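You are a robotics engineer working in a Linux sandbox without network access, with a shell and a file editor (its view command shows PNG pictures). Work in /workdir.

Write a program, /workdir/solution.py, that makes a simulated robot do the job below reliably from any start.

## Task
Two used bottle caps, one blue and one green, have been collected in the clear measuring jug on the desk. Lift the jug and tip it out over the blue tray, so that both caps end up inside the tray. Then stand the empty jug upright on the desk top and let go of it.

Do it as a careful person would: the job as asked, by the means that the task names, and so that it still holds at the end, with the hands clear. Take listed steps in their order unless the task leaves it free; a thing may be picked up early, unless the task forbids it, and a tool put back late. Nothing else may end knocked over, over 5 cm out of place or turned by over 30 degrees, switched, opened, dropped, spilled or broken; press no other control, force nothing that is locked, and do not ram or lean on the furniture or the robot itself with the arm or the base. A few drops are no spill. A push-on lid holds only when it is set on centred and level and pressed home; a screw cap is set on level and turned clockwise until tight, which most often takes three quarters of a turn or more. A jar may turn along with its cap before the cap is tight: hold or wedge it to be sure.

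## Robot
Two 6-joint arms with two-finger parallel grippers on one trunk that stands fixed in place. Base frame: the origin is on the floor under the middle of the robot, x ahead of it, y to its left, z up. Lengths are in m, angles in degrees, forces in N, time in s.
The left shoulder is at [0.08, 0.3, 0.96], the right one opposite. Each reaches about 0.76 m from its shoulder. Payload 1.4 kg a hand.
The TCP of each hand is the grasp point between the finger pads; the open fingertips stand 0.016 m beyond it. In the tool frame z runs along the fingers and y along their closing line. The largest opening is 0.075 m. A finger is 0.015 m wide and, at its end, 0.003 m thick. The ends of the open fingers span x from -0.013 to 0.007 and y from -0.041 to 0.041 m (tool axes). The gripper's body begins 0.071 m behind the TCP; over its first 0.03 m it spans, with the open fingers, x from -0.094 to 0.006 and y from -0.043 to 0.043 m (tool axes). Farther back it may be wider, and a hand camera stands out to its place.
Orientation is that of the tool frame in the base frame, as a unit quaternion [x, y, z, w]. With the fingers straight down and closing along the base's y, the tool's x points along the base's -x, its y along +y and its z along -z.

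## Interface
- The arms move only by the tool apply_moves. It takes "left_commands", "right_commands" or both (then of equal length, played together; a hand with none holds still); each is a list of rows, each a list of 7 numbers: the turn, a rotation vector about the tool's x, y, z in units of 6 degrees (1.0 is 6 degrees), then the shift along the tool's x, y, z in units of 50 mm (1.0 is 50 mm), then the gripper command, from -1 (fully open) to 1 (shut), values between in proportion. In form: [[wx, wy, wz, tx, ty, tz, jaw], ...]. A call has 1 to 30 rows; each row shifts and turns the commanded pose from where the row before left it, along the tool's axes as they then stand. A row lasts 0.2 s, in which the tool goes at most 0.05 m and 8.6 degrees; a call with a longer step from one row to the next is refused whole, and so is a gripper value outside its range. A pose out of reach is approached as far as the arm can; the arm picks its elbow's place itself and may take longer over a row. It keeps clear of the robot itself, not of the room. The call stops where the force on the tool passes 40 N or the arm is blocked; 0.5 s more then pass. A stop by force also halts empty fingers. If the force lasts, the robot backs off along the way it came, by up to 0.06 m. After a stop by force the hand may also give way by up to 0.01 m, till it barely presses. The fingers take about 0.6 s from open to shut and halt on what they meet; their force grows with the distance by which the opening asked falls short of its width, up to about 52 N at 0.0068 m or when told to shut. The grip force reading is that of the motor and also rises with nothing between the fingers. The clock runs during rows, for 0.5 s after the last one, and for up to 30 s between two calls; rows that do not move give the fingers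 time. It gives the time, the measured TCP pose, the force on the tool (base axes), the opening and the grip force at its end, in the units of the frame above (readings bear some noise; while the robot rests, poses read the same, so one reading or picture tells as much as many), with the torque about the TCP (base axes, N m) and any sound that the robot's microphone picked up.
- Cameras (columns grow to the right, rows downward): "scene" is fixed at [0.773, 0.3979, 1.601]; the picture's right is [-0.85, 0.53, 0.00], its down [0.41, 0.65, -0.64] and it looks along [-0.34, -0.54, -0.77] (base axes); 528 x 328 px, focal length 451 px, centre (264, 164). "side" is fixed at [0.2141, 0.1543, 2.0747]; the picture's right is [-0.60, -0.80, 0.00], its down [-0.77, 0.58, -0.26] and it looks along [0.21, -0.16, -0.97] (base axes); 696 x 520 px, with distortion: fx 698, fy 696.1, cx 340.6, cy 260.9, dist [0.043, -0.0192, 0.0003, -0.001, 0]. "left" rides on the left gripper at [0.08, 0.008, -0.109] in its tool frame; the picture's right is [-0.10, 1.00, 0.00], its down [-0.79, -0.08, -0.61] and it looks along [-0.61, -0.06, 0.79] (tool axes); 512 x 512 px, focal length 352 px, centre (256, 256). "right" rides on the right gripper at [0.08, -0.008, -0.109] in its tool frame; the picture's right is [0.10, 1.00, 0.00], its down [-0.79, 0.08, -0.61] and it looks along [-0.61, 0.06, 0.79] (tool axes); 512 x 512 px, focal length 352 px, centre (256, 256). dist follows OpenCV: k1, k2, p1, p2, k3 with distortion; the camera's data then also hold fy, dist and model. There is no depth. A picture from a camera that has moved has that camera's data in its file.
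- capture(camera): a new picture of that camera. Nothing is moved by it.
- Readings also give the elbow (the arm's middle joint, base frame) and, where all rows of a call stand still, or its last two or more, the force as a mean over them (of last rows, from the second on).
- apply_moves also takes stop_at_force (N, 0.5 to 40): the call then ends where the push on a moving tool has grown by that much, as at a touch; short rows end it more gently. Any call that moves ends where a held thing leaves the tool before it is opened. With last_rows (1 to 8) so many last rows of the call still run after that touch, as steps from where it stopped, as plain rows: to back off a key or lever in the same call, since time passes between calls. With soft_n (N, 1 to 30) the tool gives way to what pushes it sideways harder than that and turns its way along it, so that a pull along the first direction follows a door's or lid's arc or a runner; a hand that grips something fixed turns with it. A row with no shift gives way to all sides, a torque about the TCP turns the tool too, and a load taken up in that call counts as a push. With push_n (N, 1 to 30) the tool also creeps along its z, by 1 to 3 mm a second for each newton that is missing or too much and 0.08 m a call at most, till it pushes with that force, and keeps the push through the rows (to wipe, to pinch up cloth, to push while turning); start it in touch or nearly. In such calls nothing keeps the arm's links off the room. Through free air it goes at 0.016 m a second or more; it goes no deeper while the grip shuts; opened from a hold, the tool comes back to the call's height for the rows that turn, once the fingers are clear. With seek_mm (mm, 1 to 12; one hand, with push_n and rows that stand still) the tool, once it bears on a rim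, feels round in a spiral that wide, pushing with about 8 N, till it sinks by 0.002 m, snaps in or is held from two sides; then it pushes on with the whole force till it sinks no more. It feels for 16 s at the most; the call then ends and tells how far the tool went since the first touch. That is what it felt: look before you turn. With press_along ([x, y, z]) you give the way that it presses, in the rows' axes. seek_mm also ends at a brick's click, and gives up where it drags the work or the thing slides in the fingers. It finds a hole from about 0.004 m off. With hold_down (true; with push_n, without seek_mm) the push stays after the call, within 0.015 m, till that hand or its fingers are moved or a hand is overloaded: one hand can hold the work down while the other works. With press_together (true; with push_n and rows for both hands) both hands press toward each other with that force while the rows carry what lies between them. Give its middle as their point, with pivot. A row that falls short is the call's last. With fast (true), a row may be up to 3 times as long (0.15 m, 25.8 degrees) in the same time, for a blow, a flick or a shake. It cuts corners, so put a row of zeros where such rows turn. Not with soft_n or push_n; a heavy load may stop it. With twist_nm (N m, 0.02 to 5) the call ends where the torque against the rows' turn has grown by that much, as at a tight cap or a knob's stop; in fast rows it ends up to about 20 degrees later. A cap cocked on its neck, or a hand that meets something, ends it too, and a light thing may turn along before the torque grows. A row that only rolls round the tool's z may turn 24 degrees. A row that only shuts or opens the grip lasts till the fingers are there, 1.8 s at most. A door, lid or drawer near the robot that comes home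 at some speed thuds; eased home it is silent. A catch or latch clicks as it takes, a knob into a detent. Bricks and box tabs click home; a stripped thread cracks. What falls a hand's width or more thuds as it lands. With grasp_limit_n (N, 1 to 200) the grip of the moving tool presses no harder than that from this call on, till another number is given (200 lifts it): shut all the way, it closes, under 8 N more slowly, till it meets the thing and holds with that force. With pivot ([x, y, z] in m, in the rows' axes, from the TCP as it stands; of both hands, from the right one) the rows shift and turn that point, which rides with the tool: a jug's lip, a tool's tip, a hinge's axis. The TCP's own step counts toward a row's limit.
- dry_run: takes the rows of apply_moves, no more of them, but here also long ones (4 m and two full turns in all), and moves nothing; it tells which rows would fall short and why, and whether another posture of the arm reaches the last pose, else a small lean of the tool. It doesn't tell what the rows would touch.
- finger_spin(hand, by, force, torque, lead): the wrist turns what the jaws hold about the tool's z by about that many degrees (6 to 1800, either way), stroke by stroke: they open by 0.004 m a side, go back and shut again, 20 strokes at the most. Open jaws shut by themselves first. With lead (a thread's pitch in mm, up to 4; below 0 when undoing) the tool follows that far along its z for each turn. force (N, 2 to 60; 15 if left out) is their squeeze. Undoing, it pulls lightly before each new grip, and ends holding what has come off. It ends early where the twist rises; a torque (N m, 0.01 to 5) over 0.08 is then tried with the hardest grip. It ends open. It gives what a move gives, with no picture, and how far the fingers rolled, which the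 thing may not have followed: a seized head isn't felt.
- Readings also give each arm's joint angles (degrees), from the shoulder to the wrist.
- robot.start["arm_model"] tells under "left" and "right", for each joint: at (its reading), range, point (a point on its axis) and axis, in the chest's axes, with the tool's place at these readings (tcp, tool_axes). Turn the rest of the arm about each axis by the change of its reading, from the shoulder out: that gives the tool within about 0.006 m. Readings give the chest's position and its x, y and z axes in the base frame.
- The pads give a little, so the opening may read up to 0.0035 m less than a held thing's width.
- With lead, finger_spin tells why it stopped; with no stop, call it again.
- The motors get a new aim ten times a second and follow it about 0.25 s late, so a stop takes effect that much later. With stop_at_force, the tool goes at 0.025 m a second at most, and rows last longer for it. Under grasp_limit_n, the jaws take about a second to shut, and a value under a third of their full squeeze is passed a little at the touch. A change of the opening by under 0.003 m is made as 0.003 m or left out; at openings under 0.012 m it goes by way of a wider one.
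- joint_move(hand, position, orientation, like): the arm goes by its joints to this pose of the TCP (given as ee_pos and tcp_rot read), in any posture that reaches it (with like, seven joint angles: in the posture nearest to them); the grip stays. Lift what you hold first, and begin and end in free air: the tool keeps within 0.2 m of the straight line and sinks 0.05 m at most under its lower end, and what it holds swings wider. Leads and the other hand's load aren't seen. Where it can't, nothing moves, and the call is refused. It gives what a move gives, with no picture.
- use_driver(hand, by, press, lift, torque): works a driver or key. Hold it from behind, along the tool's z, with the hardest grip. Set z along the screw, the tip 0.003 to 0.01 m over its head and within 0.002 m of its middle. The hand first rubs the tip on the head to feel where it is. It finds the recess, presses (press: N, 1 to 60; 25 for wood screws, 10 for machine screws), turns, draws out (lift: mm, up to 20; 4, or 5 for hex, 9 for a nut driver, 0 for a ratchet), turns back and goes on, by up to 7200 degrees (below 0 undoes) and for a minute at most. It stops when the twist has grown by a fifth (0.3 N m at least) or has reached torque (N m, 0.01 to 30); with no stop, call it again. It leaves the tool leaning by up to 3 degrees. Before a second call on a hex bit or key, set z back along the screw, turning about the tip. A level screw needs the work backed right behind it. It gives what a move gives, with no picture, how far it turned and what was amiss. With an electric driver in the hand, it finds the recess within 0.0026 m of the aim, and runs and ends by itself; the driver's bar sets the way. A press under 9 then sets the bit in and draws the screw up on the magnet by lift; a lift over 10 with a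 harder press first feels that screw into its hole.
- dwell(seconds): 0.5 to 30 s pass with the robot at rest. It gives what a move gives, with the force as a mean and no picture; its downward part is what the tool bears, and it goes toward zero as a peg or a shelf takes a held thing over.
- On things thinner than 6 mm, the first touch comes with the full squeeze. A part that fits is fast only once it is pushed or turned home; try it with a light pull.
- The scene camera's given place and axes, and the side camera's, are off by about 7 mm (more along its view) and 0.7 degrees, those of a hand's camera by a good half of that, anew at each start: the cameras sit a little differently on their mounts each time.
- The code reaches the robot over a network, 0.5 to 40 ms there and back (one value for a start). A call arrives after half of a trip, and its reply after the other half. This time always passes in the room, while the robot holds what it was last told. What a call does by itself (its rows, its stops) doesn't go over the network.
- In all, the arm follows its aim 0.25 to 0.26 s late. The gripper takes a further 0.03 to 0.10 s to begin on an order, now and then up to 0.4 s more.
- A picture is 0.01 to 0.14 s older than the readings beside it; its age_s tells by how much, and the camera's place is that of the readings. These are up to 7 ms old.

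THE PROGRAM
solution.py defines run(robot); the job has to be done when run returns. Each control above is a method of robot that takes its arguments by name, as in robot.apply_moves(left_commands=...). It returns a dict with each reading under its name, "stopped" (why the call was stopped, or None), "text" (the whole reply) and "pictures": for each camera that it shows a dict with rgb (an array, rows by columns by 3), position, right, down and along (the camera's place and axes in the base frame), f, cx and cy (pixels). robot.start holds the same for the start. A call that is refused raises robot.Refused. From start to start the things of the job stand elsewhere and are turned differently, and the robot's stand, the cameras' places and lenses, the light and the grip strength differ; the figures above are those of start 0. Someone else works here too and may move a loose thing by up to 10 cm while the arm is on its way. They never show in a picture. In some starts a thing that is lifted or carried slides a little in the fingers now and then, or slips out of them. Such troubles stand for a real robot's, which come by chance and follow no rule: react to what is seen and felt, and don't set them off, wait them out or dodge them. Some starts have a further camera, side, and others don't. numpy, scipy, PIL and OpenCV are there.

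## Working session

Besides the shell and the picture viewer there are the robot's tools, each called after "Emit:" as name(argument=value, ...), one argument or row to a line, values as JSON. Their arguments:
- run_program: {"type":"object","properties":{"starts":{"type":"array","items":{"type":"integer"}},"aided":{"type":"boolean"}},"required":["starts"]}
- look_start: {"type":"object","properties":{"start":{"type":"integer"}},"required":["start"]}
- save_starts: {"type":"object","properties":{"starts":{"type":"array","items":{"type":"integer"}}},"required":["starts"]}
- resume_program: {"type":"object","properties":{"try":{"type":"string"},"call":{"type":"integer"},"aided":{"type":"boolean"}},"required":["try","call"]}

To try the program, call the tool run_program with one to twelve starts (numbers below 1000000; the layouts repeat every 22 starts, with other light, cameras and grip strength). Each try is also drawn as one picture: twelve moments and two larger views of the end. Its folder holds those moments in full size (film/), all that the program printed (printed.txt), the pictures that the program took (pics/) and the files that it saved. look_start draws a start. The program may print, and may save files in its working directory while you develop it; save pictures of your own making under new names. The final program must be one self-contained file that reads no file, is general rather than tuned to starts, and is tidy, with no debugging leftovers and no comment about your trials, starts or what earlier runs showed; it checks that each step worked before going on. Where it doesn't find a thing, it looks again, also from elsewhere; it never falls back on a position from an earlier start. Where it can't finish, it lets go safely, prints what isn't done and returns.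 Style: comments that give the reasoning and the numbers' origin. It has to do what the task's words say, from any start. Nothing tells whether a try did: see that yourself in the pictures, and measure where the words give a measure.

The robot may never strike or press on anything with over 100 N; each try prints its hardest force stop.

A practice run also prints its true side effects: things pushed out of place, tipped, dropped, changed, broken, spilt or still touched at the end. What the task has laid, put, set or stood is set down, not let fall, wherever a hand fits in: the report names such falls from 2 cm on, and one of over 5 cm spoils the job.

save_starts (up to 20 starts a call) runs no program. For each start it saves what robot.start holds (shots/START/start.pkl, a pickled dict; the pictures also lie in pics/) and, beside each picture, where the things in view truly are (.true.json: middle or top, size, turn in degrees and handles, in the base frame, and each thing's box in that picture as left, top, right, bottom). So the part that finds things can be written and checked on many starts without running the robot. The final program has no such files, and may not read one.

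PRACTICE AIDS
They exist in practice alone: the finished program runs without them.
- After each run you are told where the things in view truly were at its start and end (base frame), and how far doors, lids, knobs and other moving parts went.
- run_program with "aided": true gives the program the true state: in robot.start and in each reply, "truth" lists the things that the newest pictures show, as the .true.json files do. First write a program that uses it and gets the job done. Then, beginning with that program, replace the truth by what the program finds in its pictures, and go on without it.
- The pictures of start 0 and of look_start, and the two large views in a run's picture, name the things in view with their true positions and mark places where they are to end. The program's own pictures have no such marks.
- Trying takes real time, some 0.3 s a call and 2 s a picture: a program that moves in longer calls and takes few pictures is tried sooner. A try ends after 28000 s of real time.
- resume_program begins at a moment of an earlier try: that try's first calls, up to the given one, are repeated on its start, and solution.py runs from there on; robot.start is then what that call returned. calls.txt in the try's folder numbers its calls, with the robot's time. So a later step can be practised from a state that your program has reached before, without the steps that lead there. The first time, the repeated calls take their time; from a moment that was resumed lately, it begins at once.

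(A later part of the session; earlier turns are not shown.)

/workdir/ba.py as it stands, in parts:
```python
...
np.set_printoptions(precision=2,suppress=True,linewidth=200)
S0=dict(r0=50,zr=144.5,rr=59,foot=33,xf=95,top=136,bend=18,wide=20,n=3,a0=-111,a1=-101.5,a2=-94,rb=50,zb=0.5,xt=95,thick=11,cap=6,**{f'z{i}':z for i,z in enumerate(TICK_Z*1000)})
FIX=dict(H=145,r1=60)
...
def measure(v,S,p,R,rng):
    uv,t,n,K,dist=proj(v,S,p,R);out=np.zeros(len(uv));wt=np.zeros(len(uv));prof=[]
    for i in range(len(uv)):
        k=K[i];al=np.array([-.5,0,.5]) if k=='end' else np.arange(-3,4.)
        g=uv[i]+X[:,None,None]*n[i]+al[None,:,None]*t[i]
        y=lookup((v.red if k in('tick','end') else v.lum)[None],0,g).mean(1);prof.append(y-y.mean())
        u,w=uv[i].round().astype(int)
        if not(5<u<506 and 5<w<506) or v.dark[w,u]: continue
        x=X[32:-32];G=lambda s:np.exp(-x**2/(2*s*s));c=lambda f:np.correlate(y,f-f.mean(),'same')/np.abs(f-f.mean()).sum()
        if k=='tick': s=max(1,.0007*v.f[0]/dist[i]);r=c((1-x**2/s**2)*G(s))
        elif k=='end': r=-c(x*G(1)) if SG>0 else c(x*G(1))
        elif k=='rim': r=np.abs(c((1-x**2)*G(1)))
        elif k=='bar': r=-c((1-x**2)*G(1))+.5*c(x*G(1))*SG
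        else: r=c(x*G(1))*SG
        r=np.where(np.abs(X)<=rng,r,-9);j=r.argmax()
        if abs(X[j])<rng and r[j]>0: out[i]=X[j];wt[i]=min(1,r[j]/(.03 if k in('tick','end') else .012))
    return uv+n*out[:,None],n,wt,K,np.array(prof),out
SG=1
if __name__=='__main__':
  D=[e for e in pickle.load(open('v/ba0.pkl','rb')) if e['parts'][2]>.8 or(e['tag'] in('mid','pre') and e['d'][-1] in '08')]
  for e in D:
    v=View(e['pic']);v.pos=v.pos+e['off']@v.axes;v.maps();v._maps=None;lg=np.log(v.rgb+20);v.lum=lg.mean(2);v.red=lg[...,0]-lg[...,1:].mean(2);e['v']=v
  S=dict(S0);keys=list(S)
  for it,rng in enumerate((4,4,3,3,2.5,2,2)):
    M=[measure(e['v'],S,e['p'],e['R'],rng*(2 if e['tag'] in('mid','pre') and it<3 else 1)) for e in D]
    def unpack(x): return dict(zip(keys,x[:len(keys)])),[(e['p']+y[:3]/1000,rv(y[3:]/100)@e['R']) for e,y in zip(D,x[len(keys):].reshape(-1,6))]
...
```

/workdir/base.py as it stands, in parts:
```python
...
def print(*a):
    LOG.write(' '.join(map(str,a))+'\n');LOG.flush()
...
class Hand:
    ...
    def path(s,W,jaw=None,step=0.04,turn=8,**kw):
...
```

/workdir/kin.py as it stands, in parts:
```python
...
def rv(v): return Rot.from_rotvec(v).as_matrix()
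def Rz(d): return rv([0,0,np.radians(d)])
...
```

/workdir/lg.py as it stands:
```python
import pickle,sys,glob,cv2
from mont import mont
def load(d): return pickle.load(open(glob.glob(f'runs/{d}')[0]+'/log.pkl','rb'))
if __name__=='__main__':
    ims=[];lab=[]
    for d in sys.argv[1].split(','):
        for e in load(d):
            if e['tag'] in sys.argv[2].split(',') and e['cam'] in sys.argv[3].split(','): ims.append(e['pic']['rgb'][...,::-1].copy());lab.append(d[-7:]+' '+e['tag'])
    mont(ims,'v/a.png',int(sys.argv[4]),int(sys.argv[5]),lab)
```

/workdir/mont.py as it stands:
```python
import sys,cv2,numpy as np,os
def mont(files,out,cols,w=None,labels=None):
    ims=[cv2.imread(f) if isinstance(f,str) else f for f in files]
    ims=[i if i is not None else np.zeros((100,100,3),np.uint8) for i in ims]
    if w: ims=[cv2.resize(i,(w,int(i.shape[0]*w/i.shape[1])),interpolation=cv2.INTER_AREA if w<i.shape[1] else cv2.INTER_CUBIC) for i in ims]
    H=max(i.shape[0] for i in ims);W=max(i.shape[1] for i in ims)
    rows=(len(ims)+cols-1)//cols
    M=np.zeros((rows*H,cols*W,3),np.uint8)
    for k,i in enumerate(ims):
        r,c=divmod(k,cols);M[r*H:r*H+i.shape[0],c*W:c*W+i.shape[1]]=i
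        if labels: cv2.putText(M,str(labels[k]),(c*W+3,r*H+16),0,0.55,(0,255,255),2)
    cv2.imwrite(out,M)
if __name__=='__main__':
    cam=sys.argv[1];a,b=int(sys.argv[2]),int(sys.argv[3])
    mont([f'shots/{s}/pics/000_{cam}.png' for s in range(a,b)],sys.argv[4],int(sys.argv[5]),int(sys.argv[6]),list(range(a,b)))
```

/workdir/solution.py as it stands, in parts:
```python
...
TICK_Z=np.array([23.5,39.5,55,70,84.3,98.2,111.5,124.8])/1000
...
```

View /workdir/v/a.png

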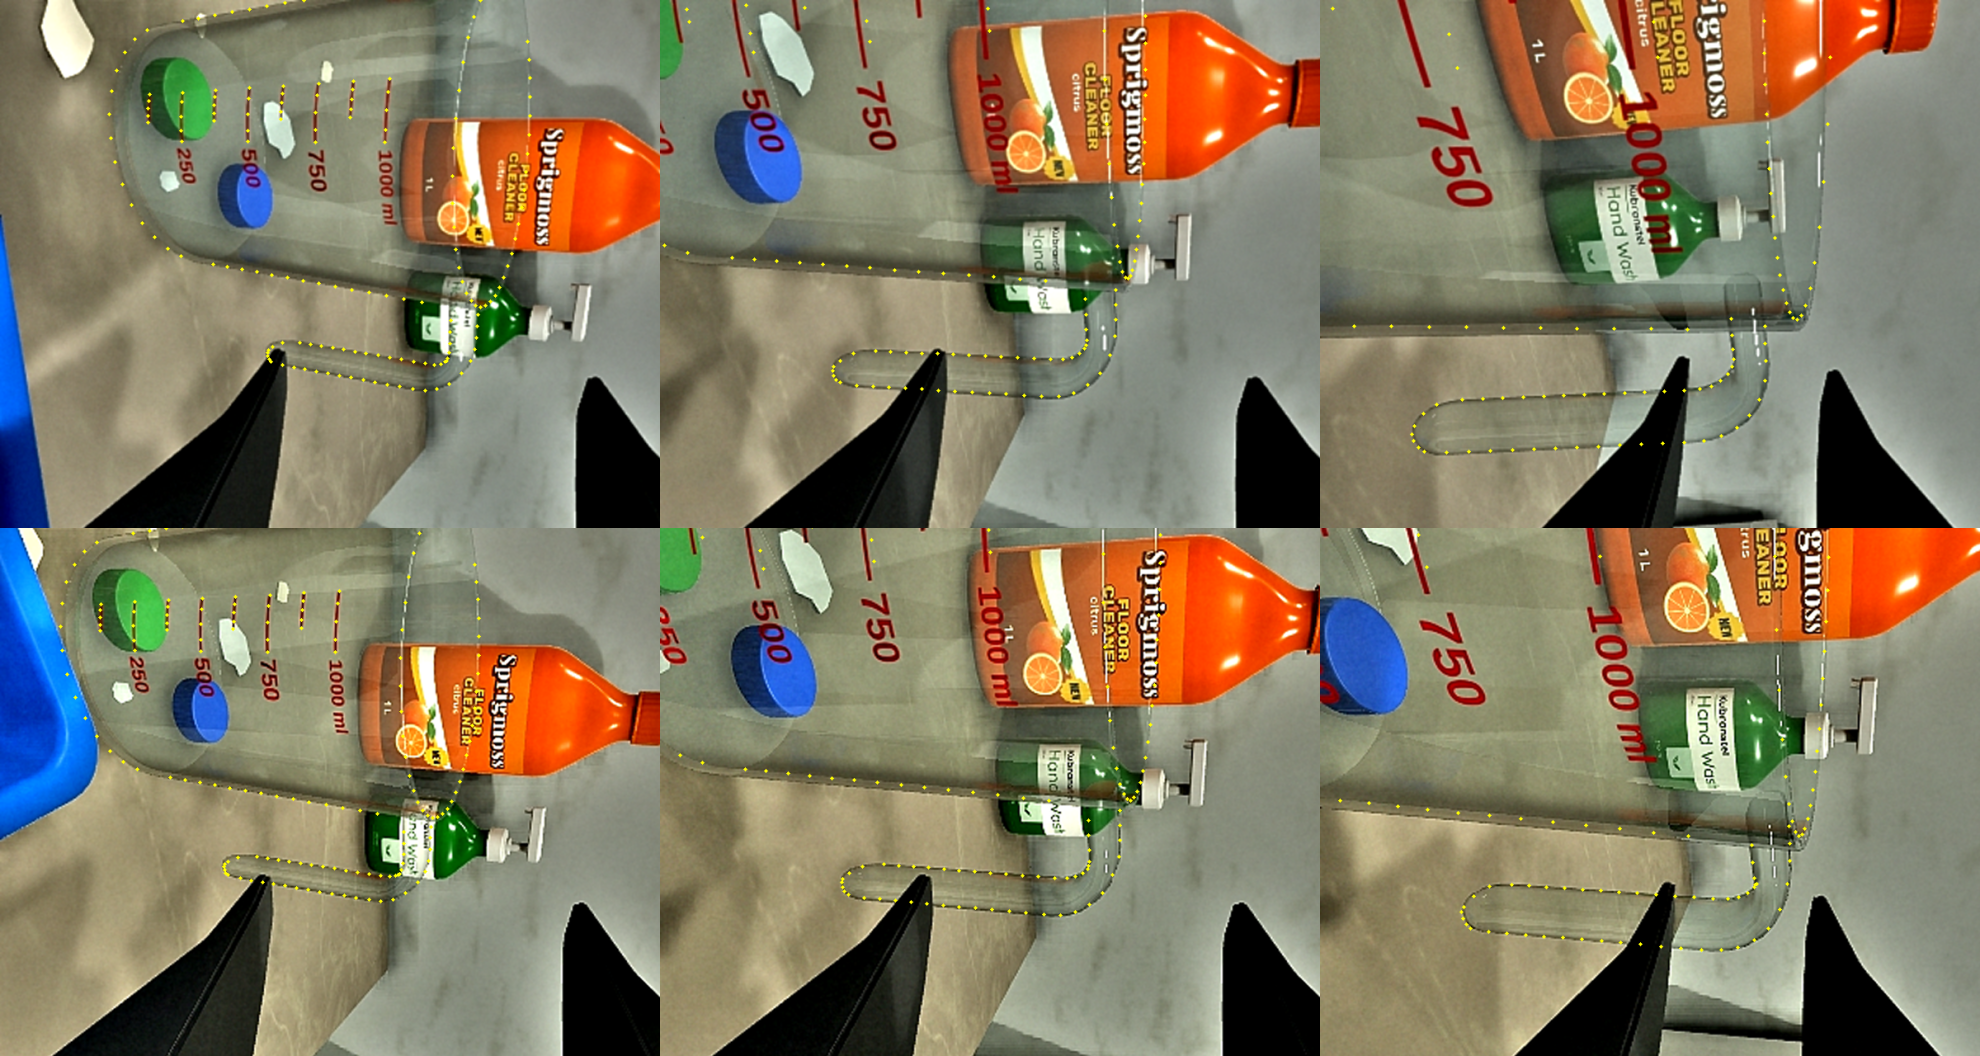

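```bash
cd /workdir && cp vis.py vis_old.py && cat > vis.py <<'E'
import cv2
import numpy as np
from scipy.spatial.transform import Rotation as Rot
from kin import rv,Rz
DESK_Z=0.76
JUG_H,JUG_R0,JUG_R1,SPOUT,WALL=0.145,0.050,0.060,0.0725,0.002
S=dict(r0=49.9,zr=145.5,rr=58.3,foot=32.1,xf=93.5,top=135.7,bend=17.8,wide=21.5,n=3.,a0=-111.9,a1=-101.,a2=-93.7,rb=49.9,zb=.4,xt=95.5,thick=9.2,cap=8.7,wall=2.,z0=21.2,z1=37.7,z2=53.5,z3=68.7,z4=83.,z5=96.9,z6=110.3,z7=123.4)
import os,json
if os.path.exists('/workdir/shape.json'): S=json.load(open('/workdir/shape.json'))
EDGE,LINE,INK,BLANK=range(4)
BINS=12
def unit(v): return v/np.maximum(np.linalg.norm(v,axis=-1,keepdims=True),1e-9)
class View:
    def __init__(s,pic):
        s.rgb=np.asarray(pic['rgb'],np.float32);s.pos=np.array(pic['position'],float)
        s.axes=Rot.from_matrix(np.array([pic['right'],pic['down'],pic['along']],float)).as_matrix()
        s.f=np.array([pic['f'],pic.get('fy',pic['f'])]);s.c=np.array([pic['cx'],pic['cy']])-0.5
        s.dist=np.array(pic.get('dist',np.zeros(5)),float);s.size=np.array(s.rgb.shape[1::-1]);s._maps=None
    def project(s,P):
        q=(P-s.pos)@s.axes.T;xy=q[...,:2]/np.maximum(q[...,2:],1e-3)
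        if s.dist.any():
            k1,k2,p1,p2,k3=s.dist;x,y=xy[...,0],xy[...,1];r2=np.minimum(x*x+y*y,1);g=1+r2*(k1+r2*(k2+r2*k3))
            xy=np.stack([x*g+2*p1*x*y+p2*(r2+2*x*x),y*g+p1*(r2+2*y*y)+2*p2*x*y],-1)
        return xy*s.f+s.c
    def rays(s,uv):
        uv=np.asarray(uv,float);K=np.array([[s.f[0],0,s.c[0]],[0,s.f[1],s.c[1]],[0,0,1]])
        xy=cv2.undistortPoints(uv.reshape(-1,1,2),K,s.dist).reshape(uv.shape)
        return np.concatenate([xy,np.ones_like(xy[...,:1])],-1)@s.axes
    def onto(s,uv,z):
        d=s.rays(uv);return s.pos+d*((z-s.pos[2])/np.minimum(d[...,2:],-1e-3))
    def maps(s,dist):
        if s._maps is None:
            level=np.percentile(s.rgb.mean(2),70);lg=np.log(s.rgb+0.25*level)
            lum=lg.mean(2);red=lg[...,0]-lg[...,1:].mean(2)
            dark=cv2.blur(s.rgb.max(2),(3,3))<0.38*level
            dark=cv2.dilate(cv2.morphologyEx(dark.astype(np.uint8),cv2.MORPH_OPEN,np.ones((3,3))),np.ones((7,7)))>0
            x,y=np.meshgrid(*[np.arange(-12,13)]*2);out=np.zeros((4*BINS,)+lum.shape,np.float32)
            def z(im,k):
                r=cv2.filter2D(im,-1,(k-k.mean()).astype(np.float32));return r/(1.48*np.median(np.abs(r[~dark][::7]))+1e-6)
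            ink=np.clip(0.0007*s.f[0]/max(dist-JUG_R1,.05),1.2,3.)
            for b in range(BINS):
                a=np.pi*b/BINS;al=x*np.cos(a)+y*np.sin(a);ac=y*np.cos(a)-x*np.sin(a)
                g=np.exp(-al**2/(2*4.5**2)-ac**2/2)
                step,line=z(lum,ac*g),z(lum,(1-ac**2)*g)
                out[b]=np.maximum(.8*step-.6*line,0);out[b+BINS]=np.maximum(-.8*step-.6*line,0)
                out[b+2*BINS]=np.hypot(.5*step,line)
                out[b+3*BINS]=np.maximum(z(red,(1-(ac/ink)**2)*np.exp(-al**2/(2*3**2)-(ac/ink)**2/2)),0)*.7
            out=np.log1p(out**2/4)
            for m in np.split(out,[2*BINS,3*BINS]): m-=cv2.blur(m.mean(0),(9,9))
            out=np.tanh(out/2);out[:,dark]=0
            out[:,[0,1,-2,-1],:]=0;out[...,[0,1,-2,-1]]=0
            s._maps=[out]+[np.array([cv2.GaussianBlur(cv2.dilate(m,np.ones((k,k))),(0,0),k/2.5) for m in out]) for k in(3,7)];s.dark=dark
        return s._maps
def outline(eye,S=S):
    eye=eye*1000;rad=lambda z:S['r0']+(60-S['r0'])*z/145
    def w(a,z,r=None):
        a,z=np.broadcast_arrays(np.radians(a),z);r=rad(z) if r is None else r;return np.stack([r*np.cos(a),r*np.sin(a),z],-1)
    L=[];rho=np.hypot(*eye[:2]);az=np.degrees(np.arctan2(eye[1],eye[0]))
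    for inset,kind,n in((0,EDGE,29),(S['wall'],LINE,10)):
        d=np.degrees(np.arccos(min(1,(rad(eye[2])-inset)/rho)));z=np.linspace(4,142,n)
        L+=[(w(az+d,z,rad(z)-inset),kind,0),(w(az-d,z,rad(z)-inset)[::-1],kind,0)]
    L.append((w(np.linspace(-145,145,41),S['zr'],S['rr']),LINE,1))
    L.append((w(az+np.linspace(-80,80,19),S['zb'],S['rb']),EDGE,2))
    b=np.radians(np.linspace(0,90,8));B=S['bend']
    mid=np.r_[np.c_[np.linspace(S['xf'],S['xt'],17)[:-1],np.linspace(S['foot']+S['cap'],S['top']-B,17)[:-1]],np.c_[S['xt']-B+B*np.cos(b),S['top']-B+B*np.sin(b)],np.c_[np.linspace(S['xt']-B,62,5)[1:],np.full(4,S['top'])]]
    mid=np.insert(mid,1,0,axis=1);t=unit(np.gradient(mid,axis=0));m=unit(np.cross(t,mid-eye))
    q=S['n']/(S['n']-1)
    def sup(m,t):
        e=np.cross([0,1,0],t);A=(m*e).sum(-1)*S['thick']/2;Bb=m[...,1]*S['wide']/2;h=(abs(A)**q+abs(Bb)**q)**(1/q)
        return (np.sign(A)*(abs(A)/h)**(q-1)*S['thick']/2)[...,None]*e+(np.sign(Bb)*(abs(Bb)/h)**(q-1)*S['wide']/2)[...,None]*np.array([0,1,0]),h
    off=sup(m,t)[0];L+=[((mid-off),EDGE,3),((mid+off)[::-1],EDGE,3)]
    e=unit(np.cross(m[0],mid[0]-eye));e*=-np.sign(e[2]);b=np.radians(np.linspace(15,165,9))[:,None];mm=np.cos(b)*m[0]+np.sin(b)*e
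    o,h=sup(mm,t[:1]);g=np.hypot(h,S['cap']*mm[:,2]);L.append((mid[0]+o*(h/g)[:,None]+np.outer(S['cap']**2*mm[:,2]/g,[0,0,1]),EDGE,3))
    for i in range(8):
        z=S[f'z{i}'];a=S['a2'] if i%2 else S['a1'];L.append((w(np.linspace(S['a0'],a,4+2*(i%2)),z),INK,4))
        L+=[(w(S['a0']-np.array([3.5,0]),z),BLANK,5),(w(a+np.array([0,3.5]),z),BLANK,5)]
    kind,part=[np.concatenate([[l[k]]*(len(l[0])-1) for l in L]) for k in(1,2)]
    return np.vstack([(l[0][1:]+l[0][:-1])/2 for l in L])/1000,np.vstack([np.diff(l[0],axis=0) for l in L])/1000,kind,part
def draw(v,p,R):
    P,T,kind,part=outline((v.pos-p)@R);uv=v.project(P@R.T+p);d=v.project((P+T*.1)@R.T+p)-uv
    b=np.round(np.arctan2(d[:,1],d[:,0])/np.pi*BINS).astype(int)
    b=np.where(kind==EDGE,b%(2*BINS),b%BINS+BINS*np.where(kind==LINE,2,3))
    return P,uv,b,np.where(kind==BLANK,-.7,1.),part
def lookup(M,b,uv):
    u=np.clip(uv[...,0],0,M.shape[2]-1.001);w=np.clip(uv[...,1],0,M.shape[1]-1.001);i=u.astype(int);j=w.astype(int);u=u-i;w=w-j
    return (M[b,j,i]*(1-u)+M[b,j,i+1]*u)*(1-w)+(M[b,j+1,i]*(1-u)+M[b,j+1,i+1]*u)*w
MID=np.array([0.02,0,0.075]);GRIP=np.array([.073,0,.136])
def inside(v,uv): return ((uv>2)&(uv<v.size-3)).all(-1)
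def track(v,p,R,shift,turn,rng=np.random.default_rng(0),n0=6000,starts=8):
    """best pose near (p,R); shift m, turn deg: 1 sigma about the grip"""
    maps=v.maps(np.linalg.norm(p+R@MID-v.pos));sig=np.r_[np.ones(3)*shift,np.ones(3)*np.radians(turn)];c=p+R@GRIP
    def pose(x):
        Rs=rv(x[...,3:]*sig[3:])@R;return c+x[...,:3]*sig[:3]-Rs@GRIP,Rs
    def scorer(x0,level):
        P,uv,b,wt,_=draw(v,*pose(x0));k=((uv>-60)&(uv<v.size+60)).all(-1)&((wt>0)|(level==0));P,b,wt=P[k],b[k],wt[k]
        def f(x):
            ps,Rs=pose(x);return lookup(maps[level],b,v.project(P@Rs.transpose(0,2,1)+ps[:,None]))@wt-0.5*(x*x).sum(1)
        return f
    def climb(m,C,level,its,n=200):
        f=scorer(m,level)
        for _ in range(its):
            x=m+rng.standard_normal((n,6))@np.linalg.cholesky(C).T;x[0]=m;sc=f(x);top=x[np.argsort(-sc)[:n//8]]-m
            C=0.5*C+0.5*top.T@top/len(top);m=m+top.mean(0)
        return m,f(m[None])[0]
    P,uv,*_=draw(v,p,R);P=P[inside(v,uv)]
    J=np.array([(v.project(P@Rs.T+ps)-v.project(P@R.T+p)).ravel()/.01 for ps,Rs in zip(*pose(np.eye(6)*.01))]);H=J@J.T/max(len(P),1)
    cov=lambda px:np.linalg.inv(H/px**2+np.eye(6)*2)
    x=rng.standard_normal((n0,6))*1.2;sc=scorer(np.zeros(6),2)(x);seeds=[]
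    for i in np.argsort(-sc)[:300]:
        if all((x[i]-y)@H@(x[i]-y)>7**2 for y in seeds): seeds.append(x[i])
        if len(seeds)==starts: break
    found=[]
    for m in seeds:
        m,_=climb(m,cov(3),2,6);m,_=climb(m,cov(2),1,8);found.append(climb(m,cov(1),0,6))
    found.sort(key=lambda t:-t[1]);m=found[0][0]
    for _ in range(2):
        for px in(3,1.5): found.append(climb(climb(m,cov(px),1,8)[0],cov(1),0,10))
        found.sort(key=lambda t:-t[1]);m=found[0][0]
    p,R=pose(m);return (*judge(v,p,R),p,R,[round(float(t[1]),1) for t in found])
def judge(v,p,R):
    P,uv,b,wt,part=draw(v,p,R);val=lookup(v._maps[0],b,uv);k=inside(v,uv)
    return val[k&(wt>0)].mean(),[round(float(val[k&(part==i)].mean()),2) if (k&(part==i)).any() else None for i in range(6)]
FINGER=np.array([[6,5.8,-4],[6,2.2,16],[6,0,16],[-4,0,16],[-17.5,0,1]])/1000
GRID=np.stack(np.meshgrid(np.arange(-11,11.1,.5),np.arange(-11,11.1,.5),np.arange(-16,16.1,1.)),-1).reshape(-1,3)/1000
def finger_votes(v,p,R,w):
    lum=cv2.GaussianBlur(np.log(v.rgb.mean(2)+10),(0,0),1);gy,gx=np.gradient(lum);total=0
    for k in(-1,1):
        L=(FINGER+[0,w/2+.0002,0])*[1,k,1]@R.T+p
        for a,b,n in zip(L,L[1:],(12,2,6,6)):
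            d=v.project(b)-v.project(a);nx,ny=k*unit(np.array([-d[1],d[0]]))
            M=np.tanh((gx*nx+gy*ny)/.15)[None]
            P=a+np.outer((np.arange(n)+.5)/n,b-a)
            total=total+lookup(M,0,v.project(P-(GRID@v.axes)[:,None])).sum(1)
    return total/52
def overlay(v,p,R,k=2):
    g=v.rgb/cv2.GaussianBlur(np.maximum(v.rgb.mean(2),60),(0,0),25)[...,None]
    im=cv2.resize(np.clip((g[...,::-1]-1)*200+128,0,255).astype(np.uint8),None,fx=k,fy=k,interpolation=cv2.INTER_CUBIC)
    P,uv,b,wt,part=draw(v,p,R)
    for (u,w),q in zip(np.clip(uv,-99,9999),wt): cv2.circle(im,(int((u+.5)*k),int((w+.5)*k)),k,(0,255,255) if q>0 else (255,0,0),-1)
    return im
def jugtruth(tr):
    J=[t for t in tr if 'jug' in t['name']][0];R=Rz(J['yaw']);return np.array(J['centre'])-R@[.014,0,.073],R
E
cat > nv.py <<'E'
import sys,pickle,glob,time
from vis import *
from mont import mont
from lg import load
np.set_printoptions(precision=1,suppress=True,linewidth=200)
ims=[];D=[]
for d in sys.argv[1].split(','):
    L={e['tag']:e for e in load(d) if e['cam']=='right'}
    v=View(L['look']['pic']);off=GRID[finger_votes(v,*L['look']['pose'],.075).argmax()]
    p,R=jugtruth(L['look']['truth']);p0,R0=p,R
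    for tag in sys.argv[2].split(','):
        v=View(L[tag]['pic']);v.pos=v.pos+off@v.axes;t=time.time()
        sc,parts,p,R,f=track(v,p,R,*((.009,2.5) if tag in('look','over') else (.004,1.5)))
        print(d[4:],tag,round(sc,2),parts,(p+R@GRIP-p0-R0@GRIP)*1000,np.degrees(Rot.from_matrix(R@R0.T).as_rotvec()),f[::2],round(time.time()-t))
        ims.append(overlay(v,p,R)[:640,:800]);D.append(dict(d=d,tag=tag,pic=L[tag]['pic'],off=off,p=p,R=R,true=(p0,R0),sc=sc,parts=parts))
mont(ims,'v/a.png',int(sys.argv[3]),2000//int(sys.argv[3]));pickle.dump(D,open('v/nv.pkl','wb'))
E
python nv.py 010_start0,010_start2,010_start5,010_start8 look,mid,pre 3
```

```text
start0 look 0.69 [0.74, 0.48, 0.57, 0.67, 0.98, 0.55] [0.1 2.9 2.6] [ 0.2 -0.4 -1.4] [135.9, 135.8, 135.7, 135.6, 135.5, 135.2] 2
start0 mid 0.68 [0.73, 0.34, 0.27, 0.76, 0.99, -0.03] [ 1.4 -1.   2.1] [ 0.5  0.3 -0.6] [97.2, 96.8, 96.4, 95.9, 95.7] 2
start0 pre 0.65 [0.8, 0.23, None, 0.75, 0.98, -0.16] [0.3 0.6 1.5] [ 0.8  0.2 -0.6] [79.3, 79.1, 78.3, 77.1, 76.6, 75.9] 2
start2 look 0.66 [0.72, 0.5, 0.44, 0.61, 0.97, 0.55] [ 0.1  7.5 -1.9] [-3.9 -0.8 -0.3] [125.9, 125.3, 125.1, 124.8, 124.8, 124.2] 2
start2 mid 0.65 [0.7, 0.35, None, 0.71, 0.98, -0.04] [ 0.7  6.  -4.3] [-3.7  0.6 -0. ] [83.3, 83.1, 83.0, 82.9, 82.8, 82.7] 2
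start2 pre 0.63 [0.57, 0.63, None, 0.64, 0.91, -0.81] [ 1.5  7.1 -5.3] [-3.   2.3 -0.9] [67.7, 67.6, 67.5, 67.4, 67.4, 67.3] 2
start5 look 0.66 [0.72, 0.42, 0.58, 0.62, 0.95, 0.45] [-5.6  9.7 17.2] [-3.6 -3.4 -0.7] [116.1, 115.9, 115.7, 115.5, 115.1, 114.6] 2
start5 mid 0.7 [0.81, 0.43, None, 0.73, 0.99, 0.01] [-7.2  7.8 12.8] [-3.4 -2.  -0.6] [90.8, 90.8, 90.4, 90.4, 90.2, 89.8] 2
start5 pre 0.64 [0.76, 0.45, None, 0.66, 0.98, 0.35] [-10.6   8.4  11.1] [-2.9 -1.2 -1.4] [69.8, 69.8, 69.5, 69.3, 68.8, 68.1] 2
start8 look 0.65 [0.71, 0.42, 0.46, 0.63, 0.98, 0.53] [  6.6   2.1 -17.9] [ 2.8  1.4 -2.4] [116.1, 116.1, 116.1, 116.0, 115.9, 115.3] 2
start8 mid 0.65 [0.58, 0.5, -0.12, 0.75, 0.99, 0.18] [  9.4  -0.7 -15. ] [ 2.9  1.1 -0.8] [87.3, 86.9, 86.8, 86.1, 85.4, 83.0] 2
start8 pre 0.7 [0.77, 0.45, None, 0.75, 0.98, 0.38] [ 10.6  -0.8 -13.7] [ 2.7  1.2 -0.9] [86.0, 85.4, 84.9, 84.7, 84.4, 83.7] 2
```

View /workdir/v/a.png

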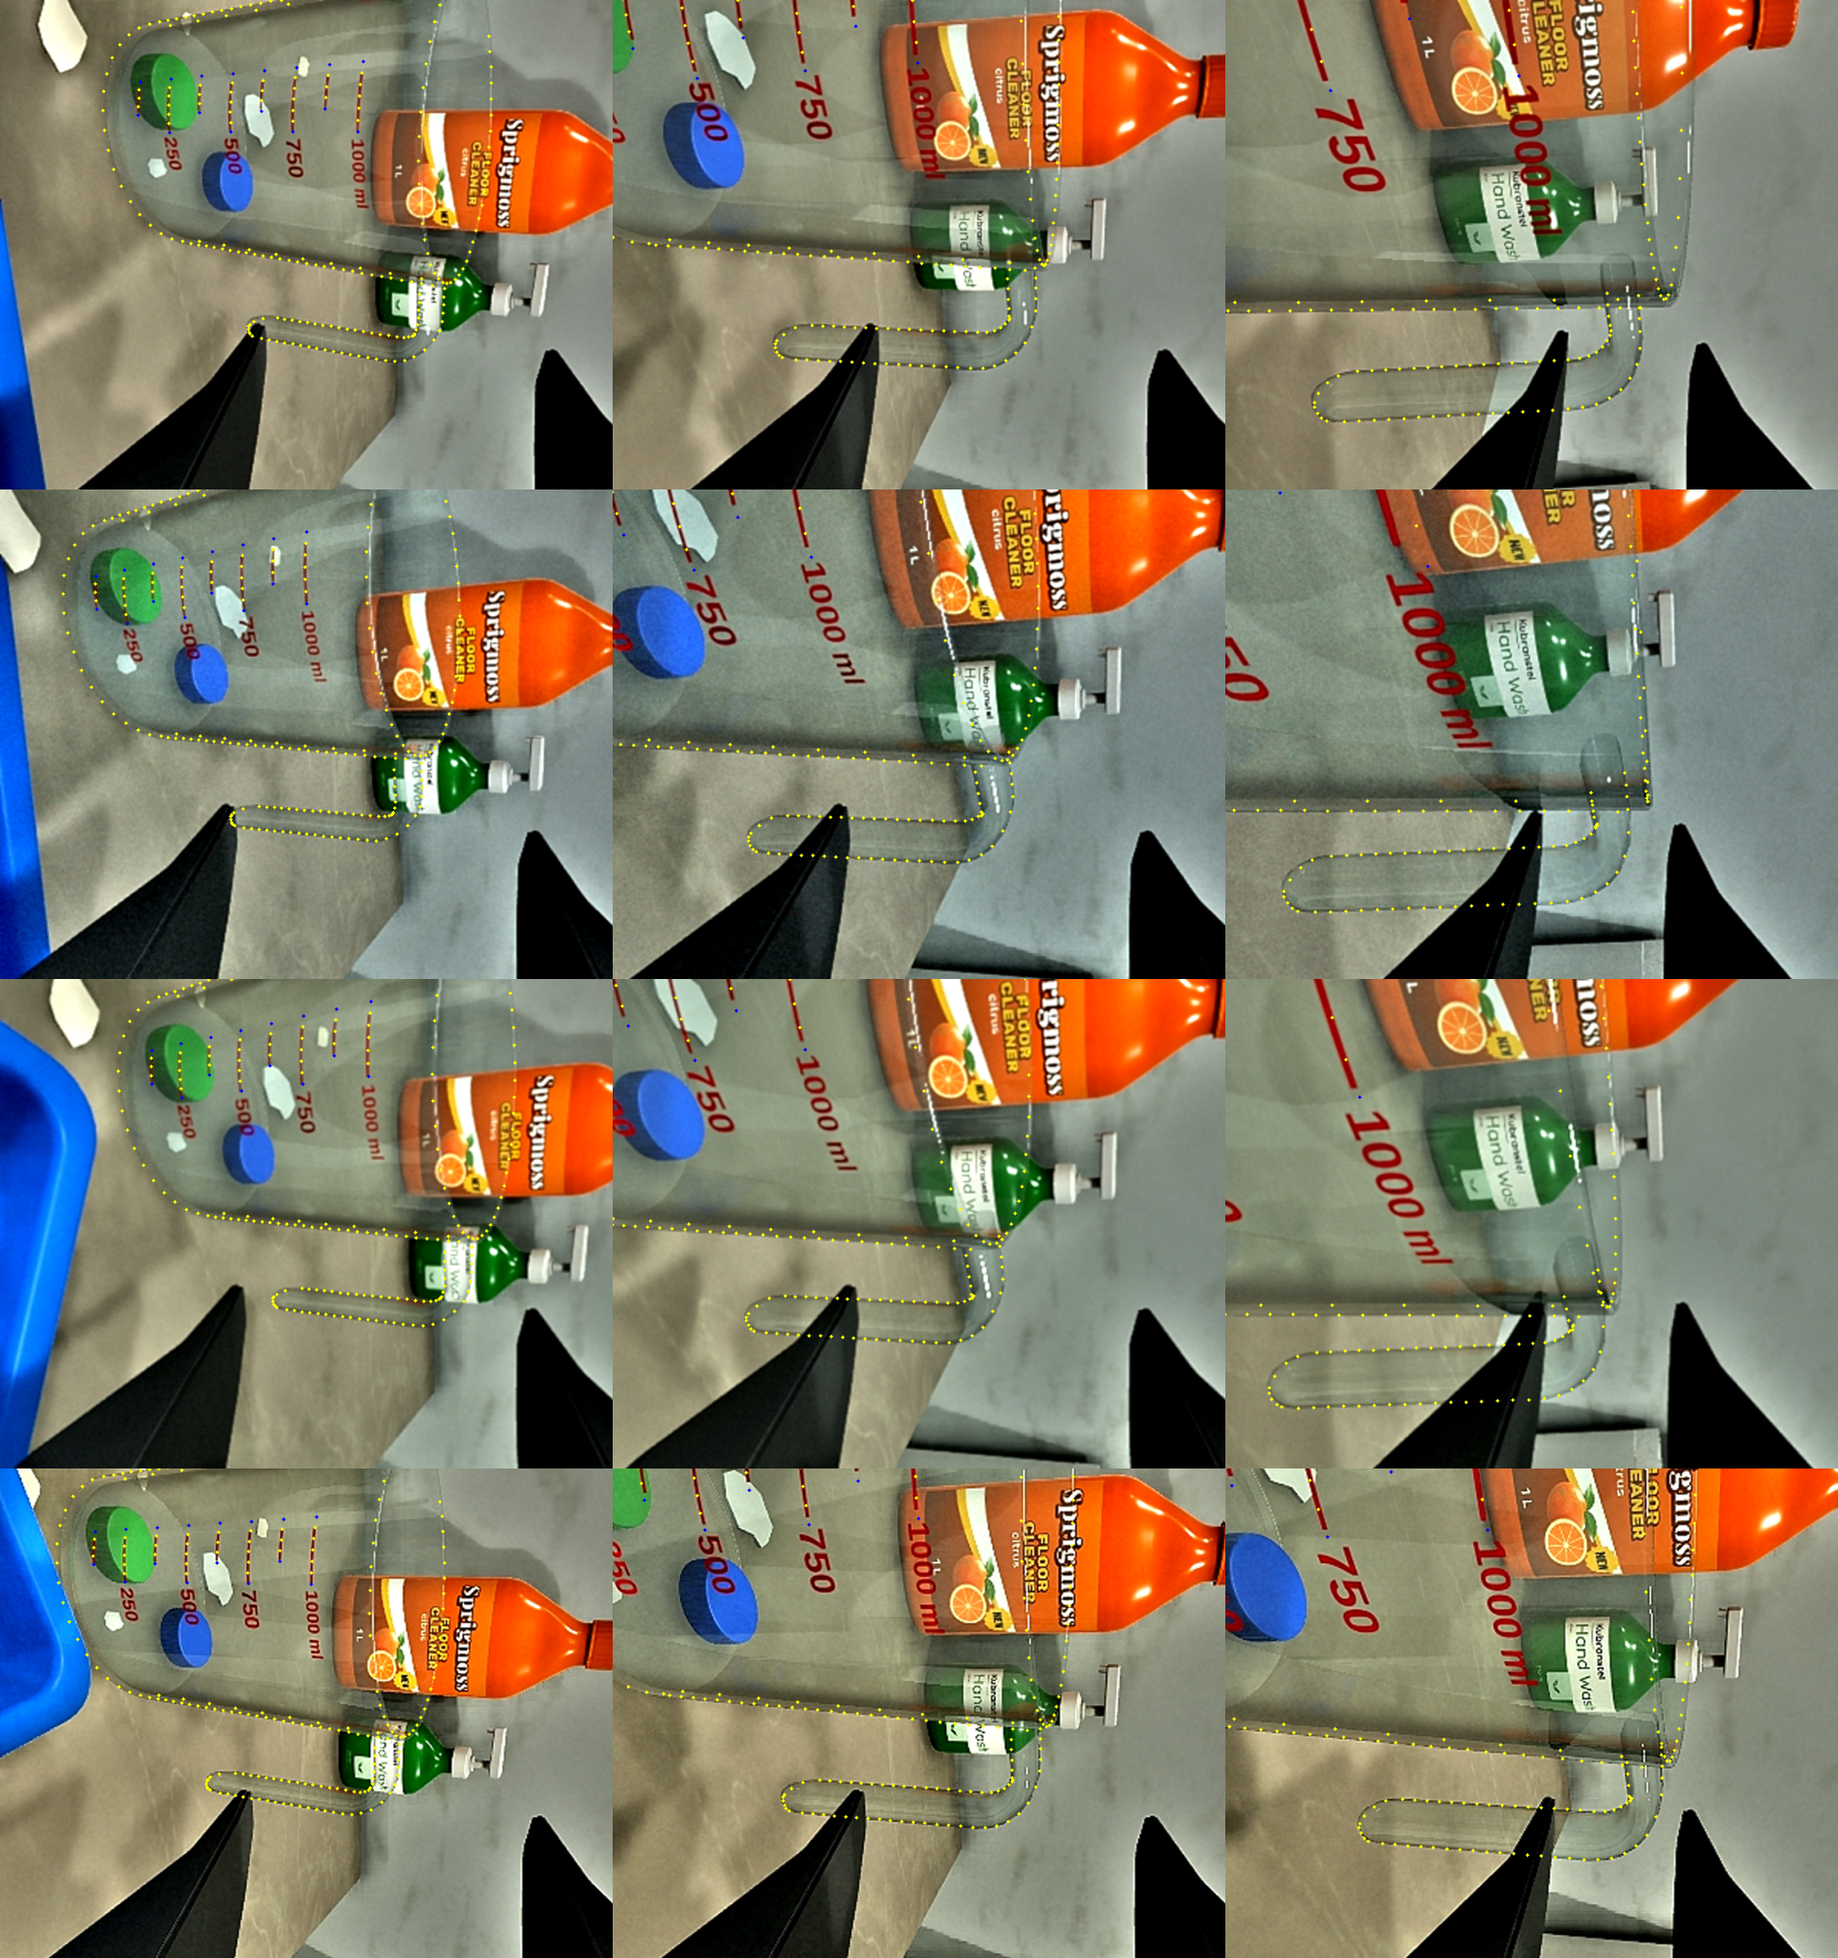

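```bash
cd /workdir
cp v/nv.pkl v/nvB.pkl; python nv.py 007_start0,007_start2,007_start5,007_start8,007_start13,007_start21 over,look,pre 6 | cut -c1-130; cp v/nv.pkl v/nvA.pkl
python - <<'E'
s=open('ba.py').read()
s=s.replace("D=[e for e in pickle.load(open('v/ba0.pkl','rb')) if e['parts'][2]>.8 or(e['tag'] in('mid','pre') and e['d'][-1] in '08')]","D=[e for f in 'AB' for e in pickle.load(open(f'v/nv{f}.pkl','rb')) if e['sc']>.5]")
s=s.replace("v.maps();v._maps=None","v.maps(.2);v._maps=None").replace("S0=dict(r0","S0={k:x for k,x in S.items() if k!='wall'};TICK_Z=np.zeros(8)\nS00=dict(r0")
s=s.replace("(4,4,3,3,2.5,2,2)","(2.5,2.5,2,2)").replace("rng*(2 if e['tag'] in('mid','pre') and it<3 else 1)","rng*(1.5 if e['tag'] in('mid','pre') else 1)")
s=s.replace("else: r=c(x*G(1))*SG","else: r=c(x*G(1))-.5*c((1-x**2)*G(1))")
s+="  import json;json.dump({'wall':2.,**{k:round(float(x),1) for k,x in S.items()}},open('shape.json','w'))\n"
open('ba.py','w').write(s)
E
python ba.py | head -5
```

```text
start0 over 0.73 [0.79, 0.57, 0.7, 0.7, 0.91, 0.73] [ 5.2  1.5 -1.2] [ 0.9 -0.6  0.8] [157.4, 157.2, 157.1, 156.5, 156.1] 2
start0 look 0.48 [0.59, 0.06, 0.56, 0.37, 0.92, 0.53] [ 4.9 -0.7 -0.2] [ 1.2 -0.2  0.2] [101.8, 101.5, 99.0, 95.9, 95.3, 86.8] 2
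start0 pre 0.4 [0.52, 0.13, 0.29, 0.49, None, -0.5] [ 1.4 -0.   0.6] [ 1.1 -0.   0.9] [57.2, 57.1, 56.8, 56.4, 56.0] 2
start2 over 0.68 [0.75, 0.49, 0.54, 0.7, 0.81, 0.53] [ 6.7  3.8 -1.3] [-2.6 -1.5  3.4] [144.4, 144.3, 143.3, 142.9] 2
start2 look 0.47 [0.54, 0.06, 0.4, 0.42, 0.93, 0.43] [ 2.5  4.1 -3.1] [-3.  -0.3  2.7] [99.6, 99.5, 99.1, 96.2, 95.9, 95.0] 2
start2 pre 0.4 [0.42, 0.2, 0.09, 0.5, None, None] [-1.2  4.  -3.6] [-3.5  0.4  3.3] [53.0, 52.8, 52.5, 52.5, 52.3] 2
start5 over 0.7 [0.79, 0.57, 0.6, 0.64, 0.85, 0.6] [12.1 13.8 21.4] [-2.3 -4.1  2.8] [144.5, 143.2, 142.5, 142.4, 142.2, 142.0] 2
start5 look 0.45 [0.52, -0.02, 0.41, 0.43, 0.92, 0.45] [ 2.7  8.5 13.6] [-2.5 -3.8  2.7] [96.2, 96.0, 95.7, 94.6, 94.2, 93.5] 2
start5 pre 0.38 [0.51, 0.12, 0.28, 0.44, None, None] [-4.3  9.7 10.8] [-2.9 -2.5  2.8] [49.8, 49.8, 49.5, 49.1, 48.8] 2
start8 over 0.82 [0.8, 0.78, 0.75, 0.89, 0.85, 0.63] [-3.8  6.  -9.3] [ 1.6  1.6 -2.8] [175.9, 175.5, 175.5, 175.0, 175.0, 174.5] 
start8 look 0.49 [0.6, 0.09, 0.41, 0.43, 0.92, 0.49] [  3.6   1.2 -12.1] [ 2.6  0.2 -1.4] [105.3, 105.2, 104.0, 102.7, 101.9, 101.
start8 pre 0.37 [0.62, 0.13, 0.23, 0.36, 0.99, 0.82] [  5.    1.8 -12.3] [ 2.3  0.  -0.1] [52.2, 51.5, 51.1, 50.9] 2
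start13 over 0.76 [0.71, 0.72, 0.57, 0.85, 0.84, 0.62] [ 7.2 14.4 13.1] [ 0.2 -2.9  2.4] [160.6, 160.5, 158.7, 158.4, 158.3, 158.2
start13 look 0.45 [0.59, -0.0, 0.35, 0.33, 0.94, 0.49] [ 1.1  8.1 11.6] [-0.  -2.7  2.8] [95.2, 94.5, 94.3, 94.1, 93.6, 89.1] 2
start13 pre 0.3 [0.48, 0.12, 0.12, 0.33, None, -0.0] [-3.8  5.7  9.3] [-0.7 -2.2  4.1] [41.6, 41.6, 41.4, 41.2] 2
start21 over 0.69 [0.58, 0.66, 0.6, 0.78, 0.86, 0.61] [ 0.7 -0.8 -8.4] [-0.9  0.7  2.1] [148.3, 147.8, 147.7, 147.4, 147.1] 2
start21 look 0.45 [0.52, 0.08, 0.43, 0.37, 0.92, 0.43] [  4.5  -2.1 -10.6] [-0.9  1.5  1.7] [97.1, 96.9, 95.8, 95.0, 94.9, 93.4] 2
start21 pre 0.41 [0.25, 0.07, 0.11, 0.5, 0.98, -0.11] [ 5.6 -1.6 -9.9] [-1.5  1.5  0.5] [71.6, 71.5, 71.2, 71.0] 2
0 {'bar': (0.2, 0.9), 'base': (0.4, 0.49), 'end': (0.21, 0.34), 'rim': (0.53, 0.74), 'sil': (0.4, 0.58), 'tick': (0.15, 0.59)}
1 {'bar': (0.18, 0.9), 'base': (0.33, 0.5), 'end': (0.14, 0.33), 'rim': (0.47, 0.76), 'sil': (0.36, 0.56), 'tick': (0.15, 0.58)}
2 {'bar': (0.21, 0.89), 'base': (0.27, 0.49), 'end': (0.18, 0.31), 'rim': (0.46, 0.73), 'sil': (0.3, 0.55), 'tick': (0.1, 0.57)}
3 {'bar': (0.22, 0.89), 'base': (0.27, 0.48), 'end': (0.19, 0.31), 'rim': (0.45, 0.73), 'sil': (0.26, 0.55), 'tick': (0.14, 0.57)}
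{'r0': 50.3, 'zr': 146.0, 'rr': 58.0, 'foot': 30.9, 'xf': 93.6, 'top': 135.3, 'bend': 18.3, 'wide': 20.8, 'n': 2.9, 'a0': -114.0, 'a1': -101.0, 'a2': -93.3, 'rb': 50.1, 'zb': 0.9, 'xt': 96.2, 'thick': 9.5, 'cap': 9.9, 'z0': 21.5, 'z1': 37.6, 'z2': 53.4, 'z3': 68.4, 'z4': 82.6, 'z5': 96.6, 'z6': 110.1, 'z7': 123.1}
```

```bash
cd /workdir && cat > ih.py <<'E'
import sys,pickle,glob,time
from vis import *
from mont import mont
from lg import load
np.set_printoptions(precision=1,suppress=True,linewidth=200)
ims=[];lab=[]
for d in sys.argv[1].split(','):
    L={e['tag']:e for e in load(d) if e['cam']=='right'}
    v=View(L['look']['pic']);off=GRID[finger_votes(v,*L['look']['pose'],.075).argmax()]
    p,R=jugtruth(L['look']['truth']);held=None
    for tag in sys.argv[2].split(','):
        e=L[tag];v=View(e['pic']);v.pos=v.pos+off@v.axes;t=time.time();hp,hR=e['pose']
        if held: p,R=hp+hR@held[0],hR@held[1]
        sc,parts,p,R,f=track(v,p,R,*((.009,2.5) if tag in('look','over') else (.004,1.5) if tag in('mid','pre') else (.005,4)))
        if tag=='shut' or held: held=hR.T@(p-hp),hR.T@R
        Q=R.T@hR
        print(d[4:],tag,round(sc,2),parts,'tcp in jug',R.T@(hp-p)*1000,'yaw,pitch,roll',np.degrees([np.arctan2(-Q[0,2],Q[1,2]),-np.arcsin(Q[2,2]),np.arctan2(Q[2,1],-Q[2,0])]),e['w'])
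        if tag not in('look','mid','over'): ims.append(overlay(v,p,R)[:700,:800]);lab.append(d[4:]+tag)
mont(ims,'v/a.png',int(sys.argv[3]),2000//int(sys.argv[3]),lab)
E
python ih.py 010_start0,010_start2,010_start5,010_start8 look,mid,pre,in,shut,lift,tip120 5
```

```text
start0 look 0.7 [0.7, 0.56, 0.56, 0.68, 0.98, 0.12] tcp in jug [  56.6 -131.7  167.9] yaw,pitch,roll [14.3 20.1 99.7] 0.075
start0 mid 0.71 [0.76, 0.4, 0.03, 0.79, 0.99, -0.14] tcp in jug [ 68.4 -73.9 143.8] yaw,pitch,roll [ 6.3  8.2 99.6] 0.075
start0 pre 0.75 [0.83, 0.48, None, 0.81, 0.98, -0.16] tcp in jug [ 70.1 -37.6 135.8] yaw,pitch,roll [-1.1 -2.  99.6] 0.0342
start0 in 0.66 [0.82, 0.52, None, 0.67, 0.98, -0.39] tcp in jug [ 70.8  -8.1 136. ] yaw,pitch,roll [-1.6 -1.9 99.6] 0.0342
start0 shut 0.6 [0.71, 0.8, None, 0.49, 0.47, 0.26] tcp in jug [ 70.8  -7.8 134.1] yaw,pitch,roll [-3.6 -5.6 91.9] 0.0106
start0 lift 0.61 [0.79, 0.85, None, 0.47, 0.31, 0.0] tcp in jug [ 70.9  -7.8 133.6] yaw,pitch,roll [-3.6 -5.1 92.3] 0.0105
start0 tip120 0.54 [0.73, 0.49, None, 0.46, 0.99, -0.01] tcp in jug [ 70.5  -8.5 132.2] yaw,pitch,roll [-3.6 -4.4 92.3] 0.0105
start2 look 0.68 [0.72, 0.59, 0.44, 0.62, 0.96, 0.09] tcp in jug [  60.2 -131.3  174.7] yaw,pitch,roll [ 14.6  19.3 104.1] 0.075
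start2 mid 0.72 [0.8, 0.55, None, 0.73, 0.99, -0.05] tcp in jug [ 65.7 -61.6 149.6] yaw,pitch,roll [  1.8  11.4 102.4] 0.075
start2 pre 0.71 [0.73, 0.7, None, 0.7, 0.98, -0.03] tcp in jug [ 73.6 -25.6 134.9] yaw,pitch,roll [ -6.    1.3 101.1] 0.0335
start2 in 0.49 [0.57, 0.6, None, 0.43, None, None] tcp in jug [ 75.9   2.8 135.9] yaw,pitch,roll [ -6.1   1.6 102. ] 0.0335
start2 shut 0.38 [0.52, 0.5, None, 0.28, 0.97, 0.19] tcp in jug [ 72.7   0.2 134.9] yaw,pitch,roll [ -8.3   1.  100.3] 0.0128
start2 lift 0.42 [0.51, 0.52, None, 0.36, None, None] tcp in jug [ 77.8   3.6 134.1] yaw,pitch,roll [ -8.4   2.7 101.7] 0.0128
start2 tip120 0.44 [0.65, 0.29, None, 0.43, 0.98, 0.02] tcp in jug [ 72.9  -0.5 132.6] yaw,pitch,roll [-8.6  1.4 99.9] 0.0128
start5 look 0.68 [0.71, 0.5, 0.57, 0.65, 0.97, -0.01] tcp in jug [  63.  -126.5  156.2] yaw,pitch,roll [ 15.3  22.5 104.5] 0.0749
start5 mid 0.73 [0.86, 0.45, None, 0.75, 0.99, -0.12] tcp in jug [ 64.8 -61.  154.3] yaw,pitch,roll [  1.1  11.9 101.7] 0.0749
start5 pre 0.71 [0.84, 0.66, None, 0.68, 0.99, 0.02] tcp in jug [ 69.9 -21.3 143.3] yaw,pitch,roll [ -6.1   1.2 100.9] 0.0342
start5 in 0.56 [0.58, 0.48, None, 0.59, None, -0.0] tcp in jug [ 76.  -12.7 141.9] yaw,pitch,roll [-14.8   3.7 103.2] 0.0342
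start5 shut 0.61 [0.56, 0.61, None, 0.61, 0.67, -0.69] tcp in jug [ 78.6 -15.7 136. ] yaw,pitch,roll [-24.    1.6  92. ] 0.009
start5 lift 0.64 [0.64, 0.63, None, 0.64, 0.65, 0.49] tcp in jug [ 79.4 -15.3 135.7] yaw,pitch,roll [-23.9   1.9  91.9] 0.0086
start5 tip120 0.57 [0.59, 0.61, None, 0.54, 0.97, 0.04] tcp in jug [ 85.6 -16.3 133.2] yaw,pitch,roll [-21.2   3.1  89.5] 0.0077
start8 look 0.69 [0.74, 0.51, 0.44, 0.69, 0.97, 0.17] tcp in jug [  61.3 -138.4  180.8] yaw,pitch,roll [14.6 17.2 97.9] 0.0751
start8 mid 0.71 [0.68, 0.58, -0.1, 0.8, 0.99, -0.26] tcp in jug [ 69.9 -76.9 143.1] yaw,pitch,roll [ 6.5 10.8 99.3] 0.0751
start8 pre 0.78 [0.83, 0.57, None, 0.83, 0.97, -0.01] tcp in jug [ 71.2 -40.7 134.3] yaw,pitch,roll [-1.8  9.9 99.4] 0.034
start8 in 0.67 [0.75, 0.57, None, 0.68, 0.99, -0.1] tcp in jug [ 71.3 -13.2 129.7] yaw,pitch,roll [-1.3  8.5 99.3] 0.034
start8 shut 0.65 [0.8, 0.85, None, 0.53, 0.68, 0.17] tcp in jug [ 73.4 -11.  135.6] yaw,pitch,roll [-1.3  4.1 94.5] 0.0105
start8 lift 0.66 [0.86, 0.71, None, 0.58, None, -0.21] tcp in jug [ 76.3  -8.3 135.9] yaw,pitch,roll [-1.4  5.3 96. ] 0.0105
start8 tip120 0.61 [0.74, 0.53, None, 0.6, 0.98, -0.18] tcp in jug [ 73.7 -12.2 134.5] yaw,pitch,roll [-2.2  1.5 92.9] 0.0105
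```

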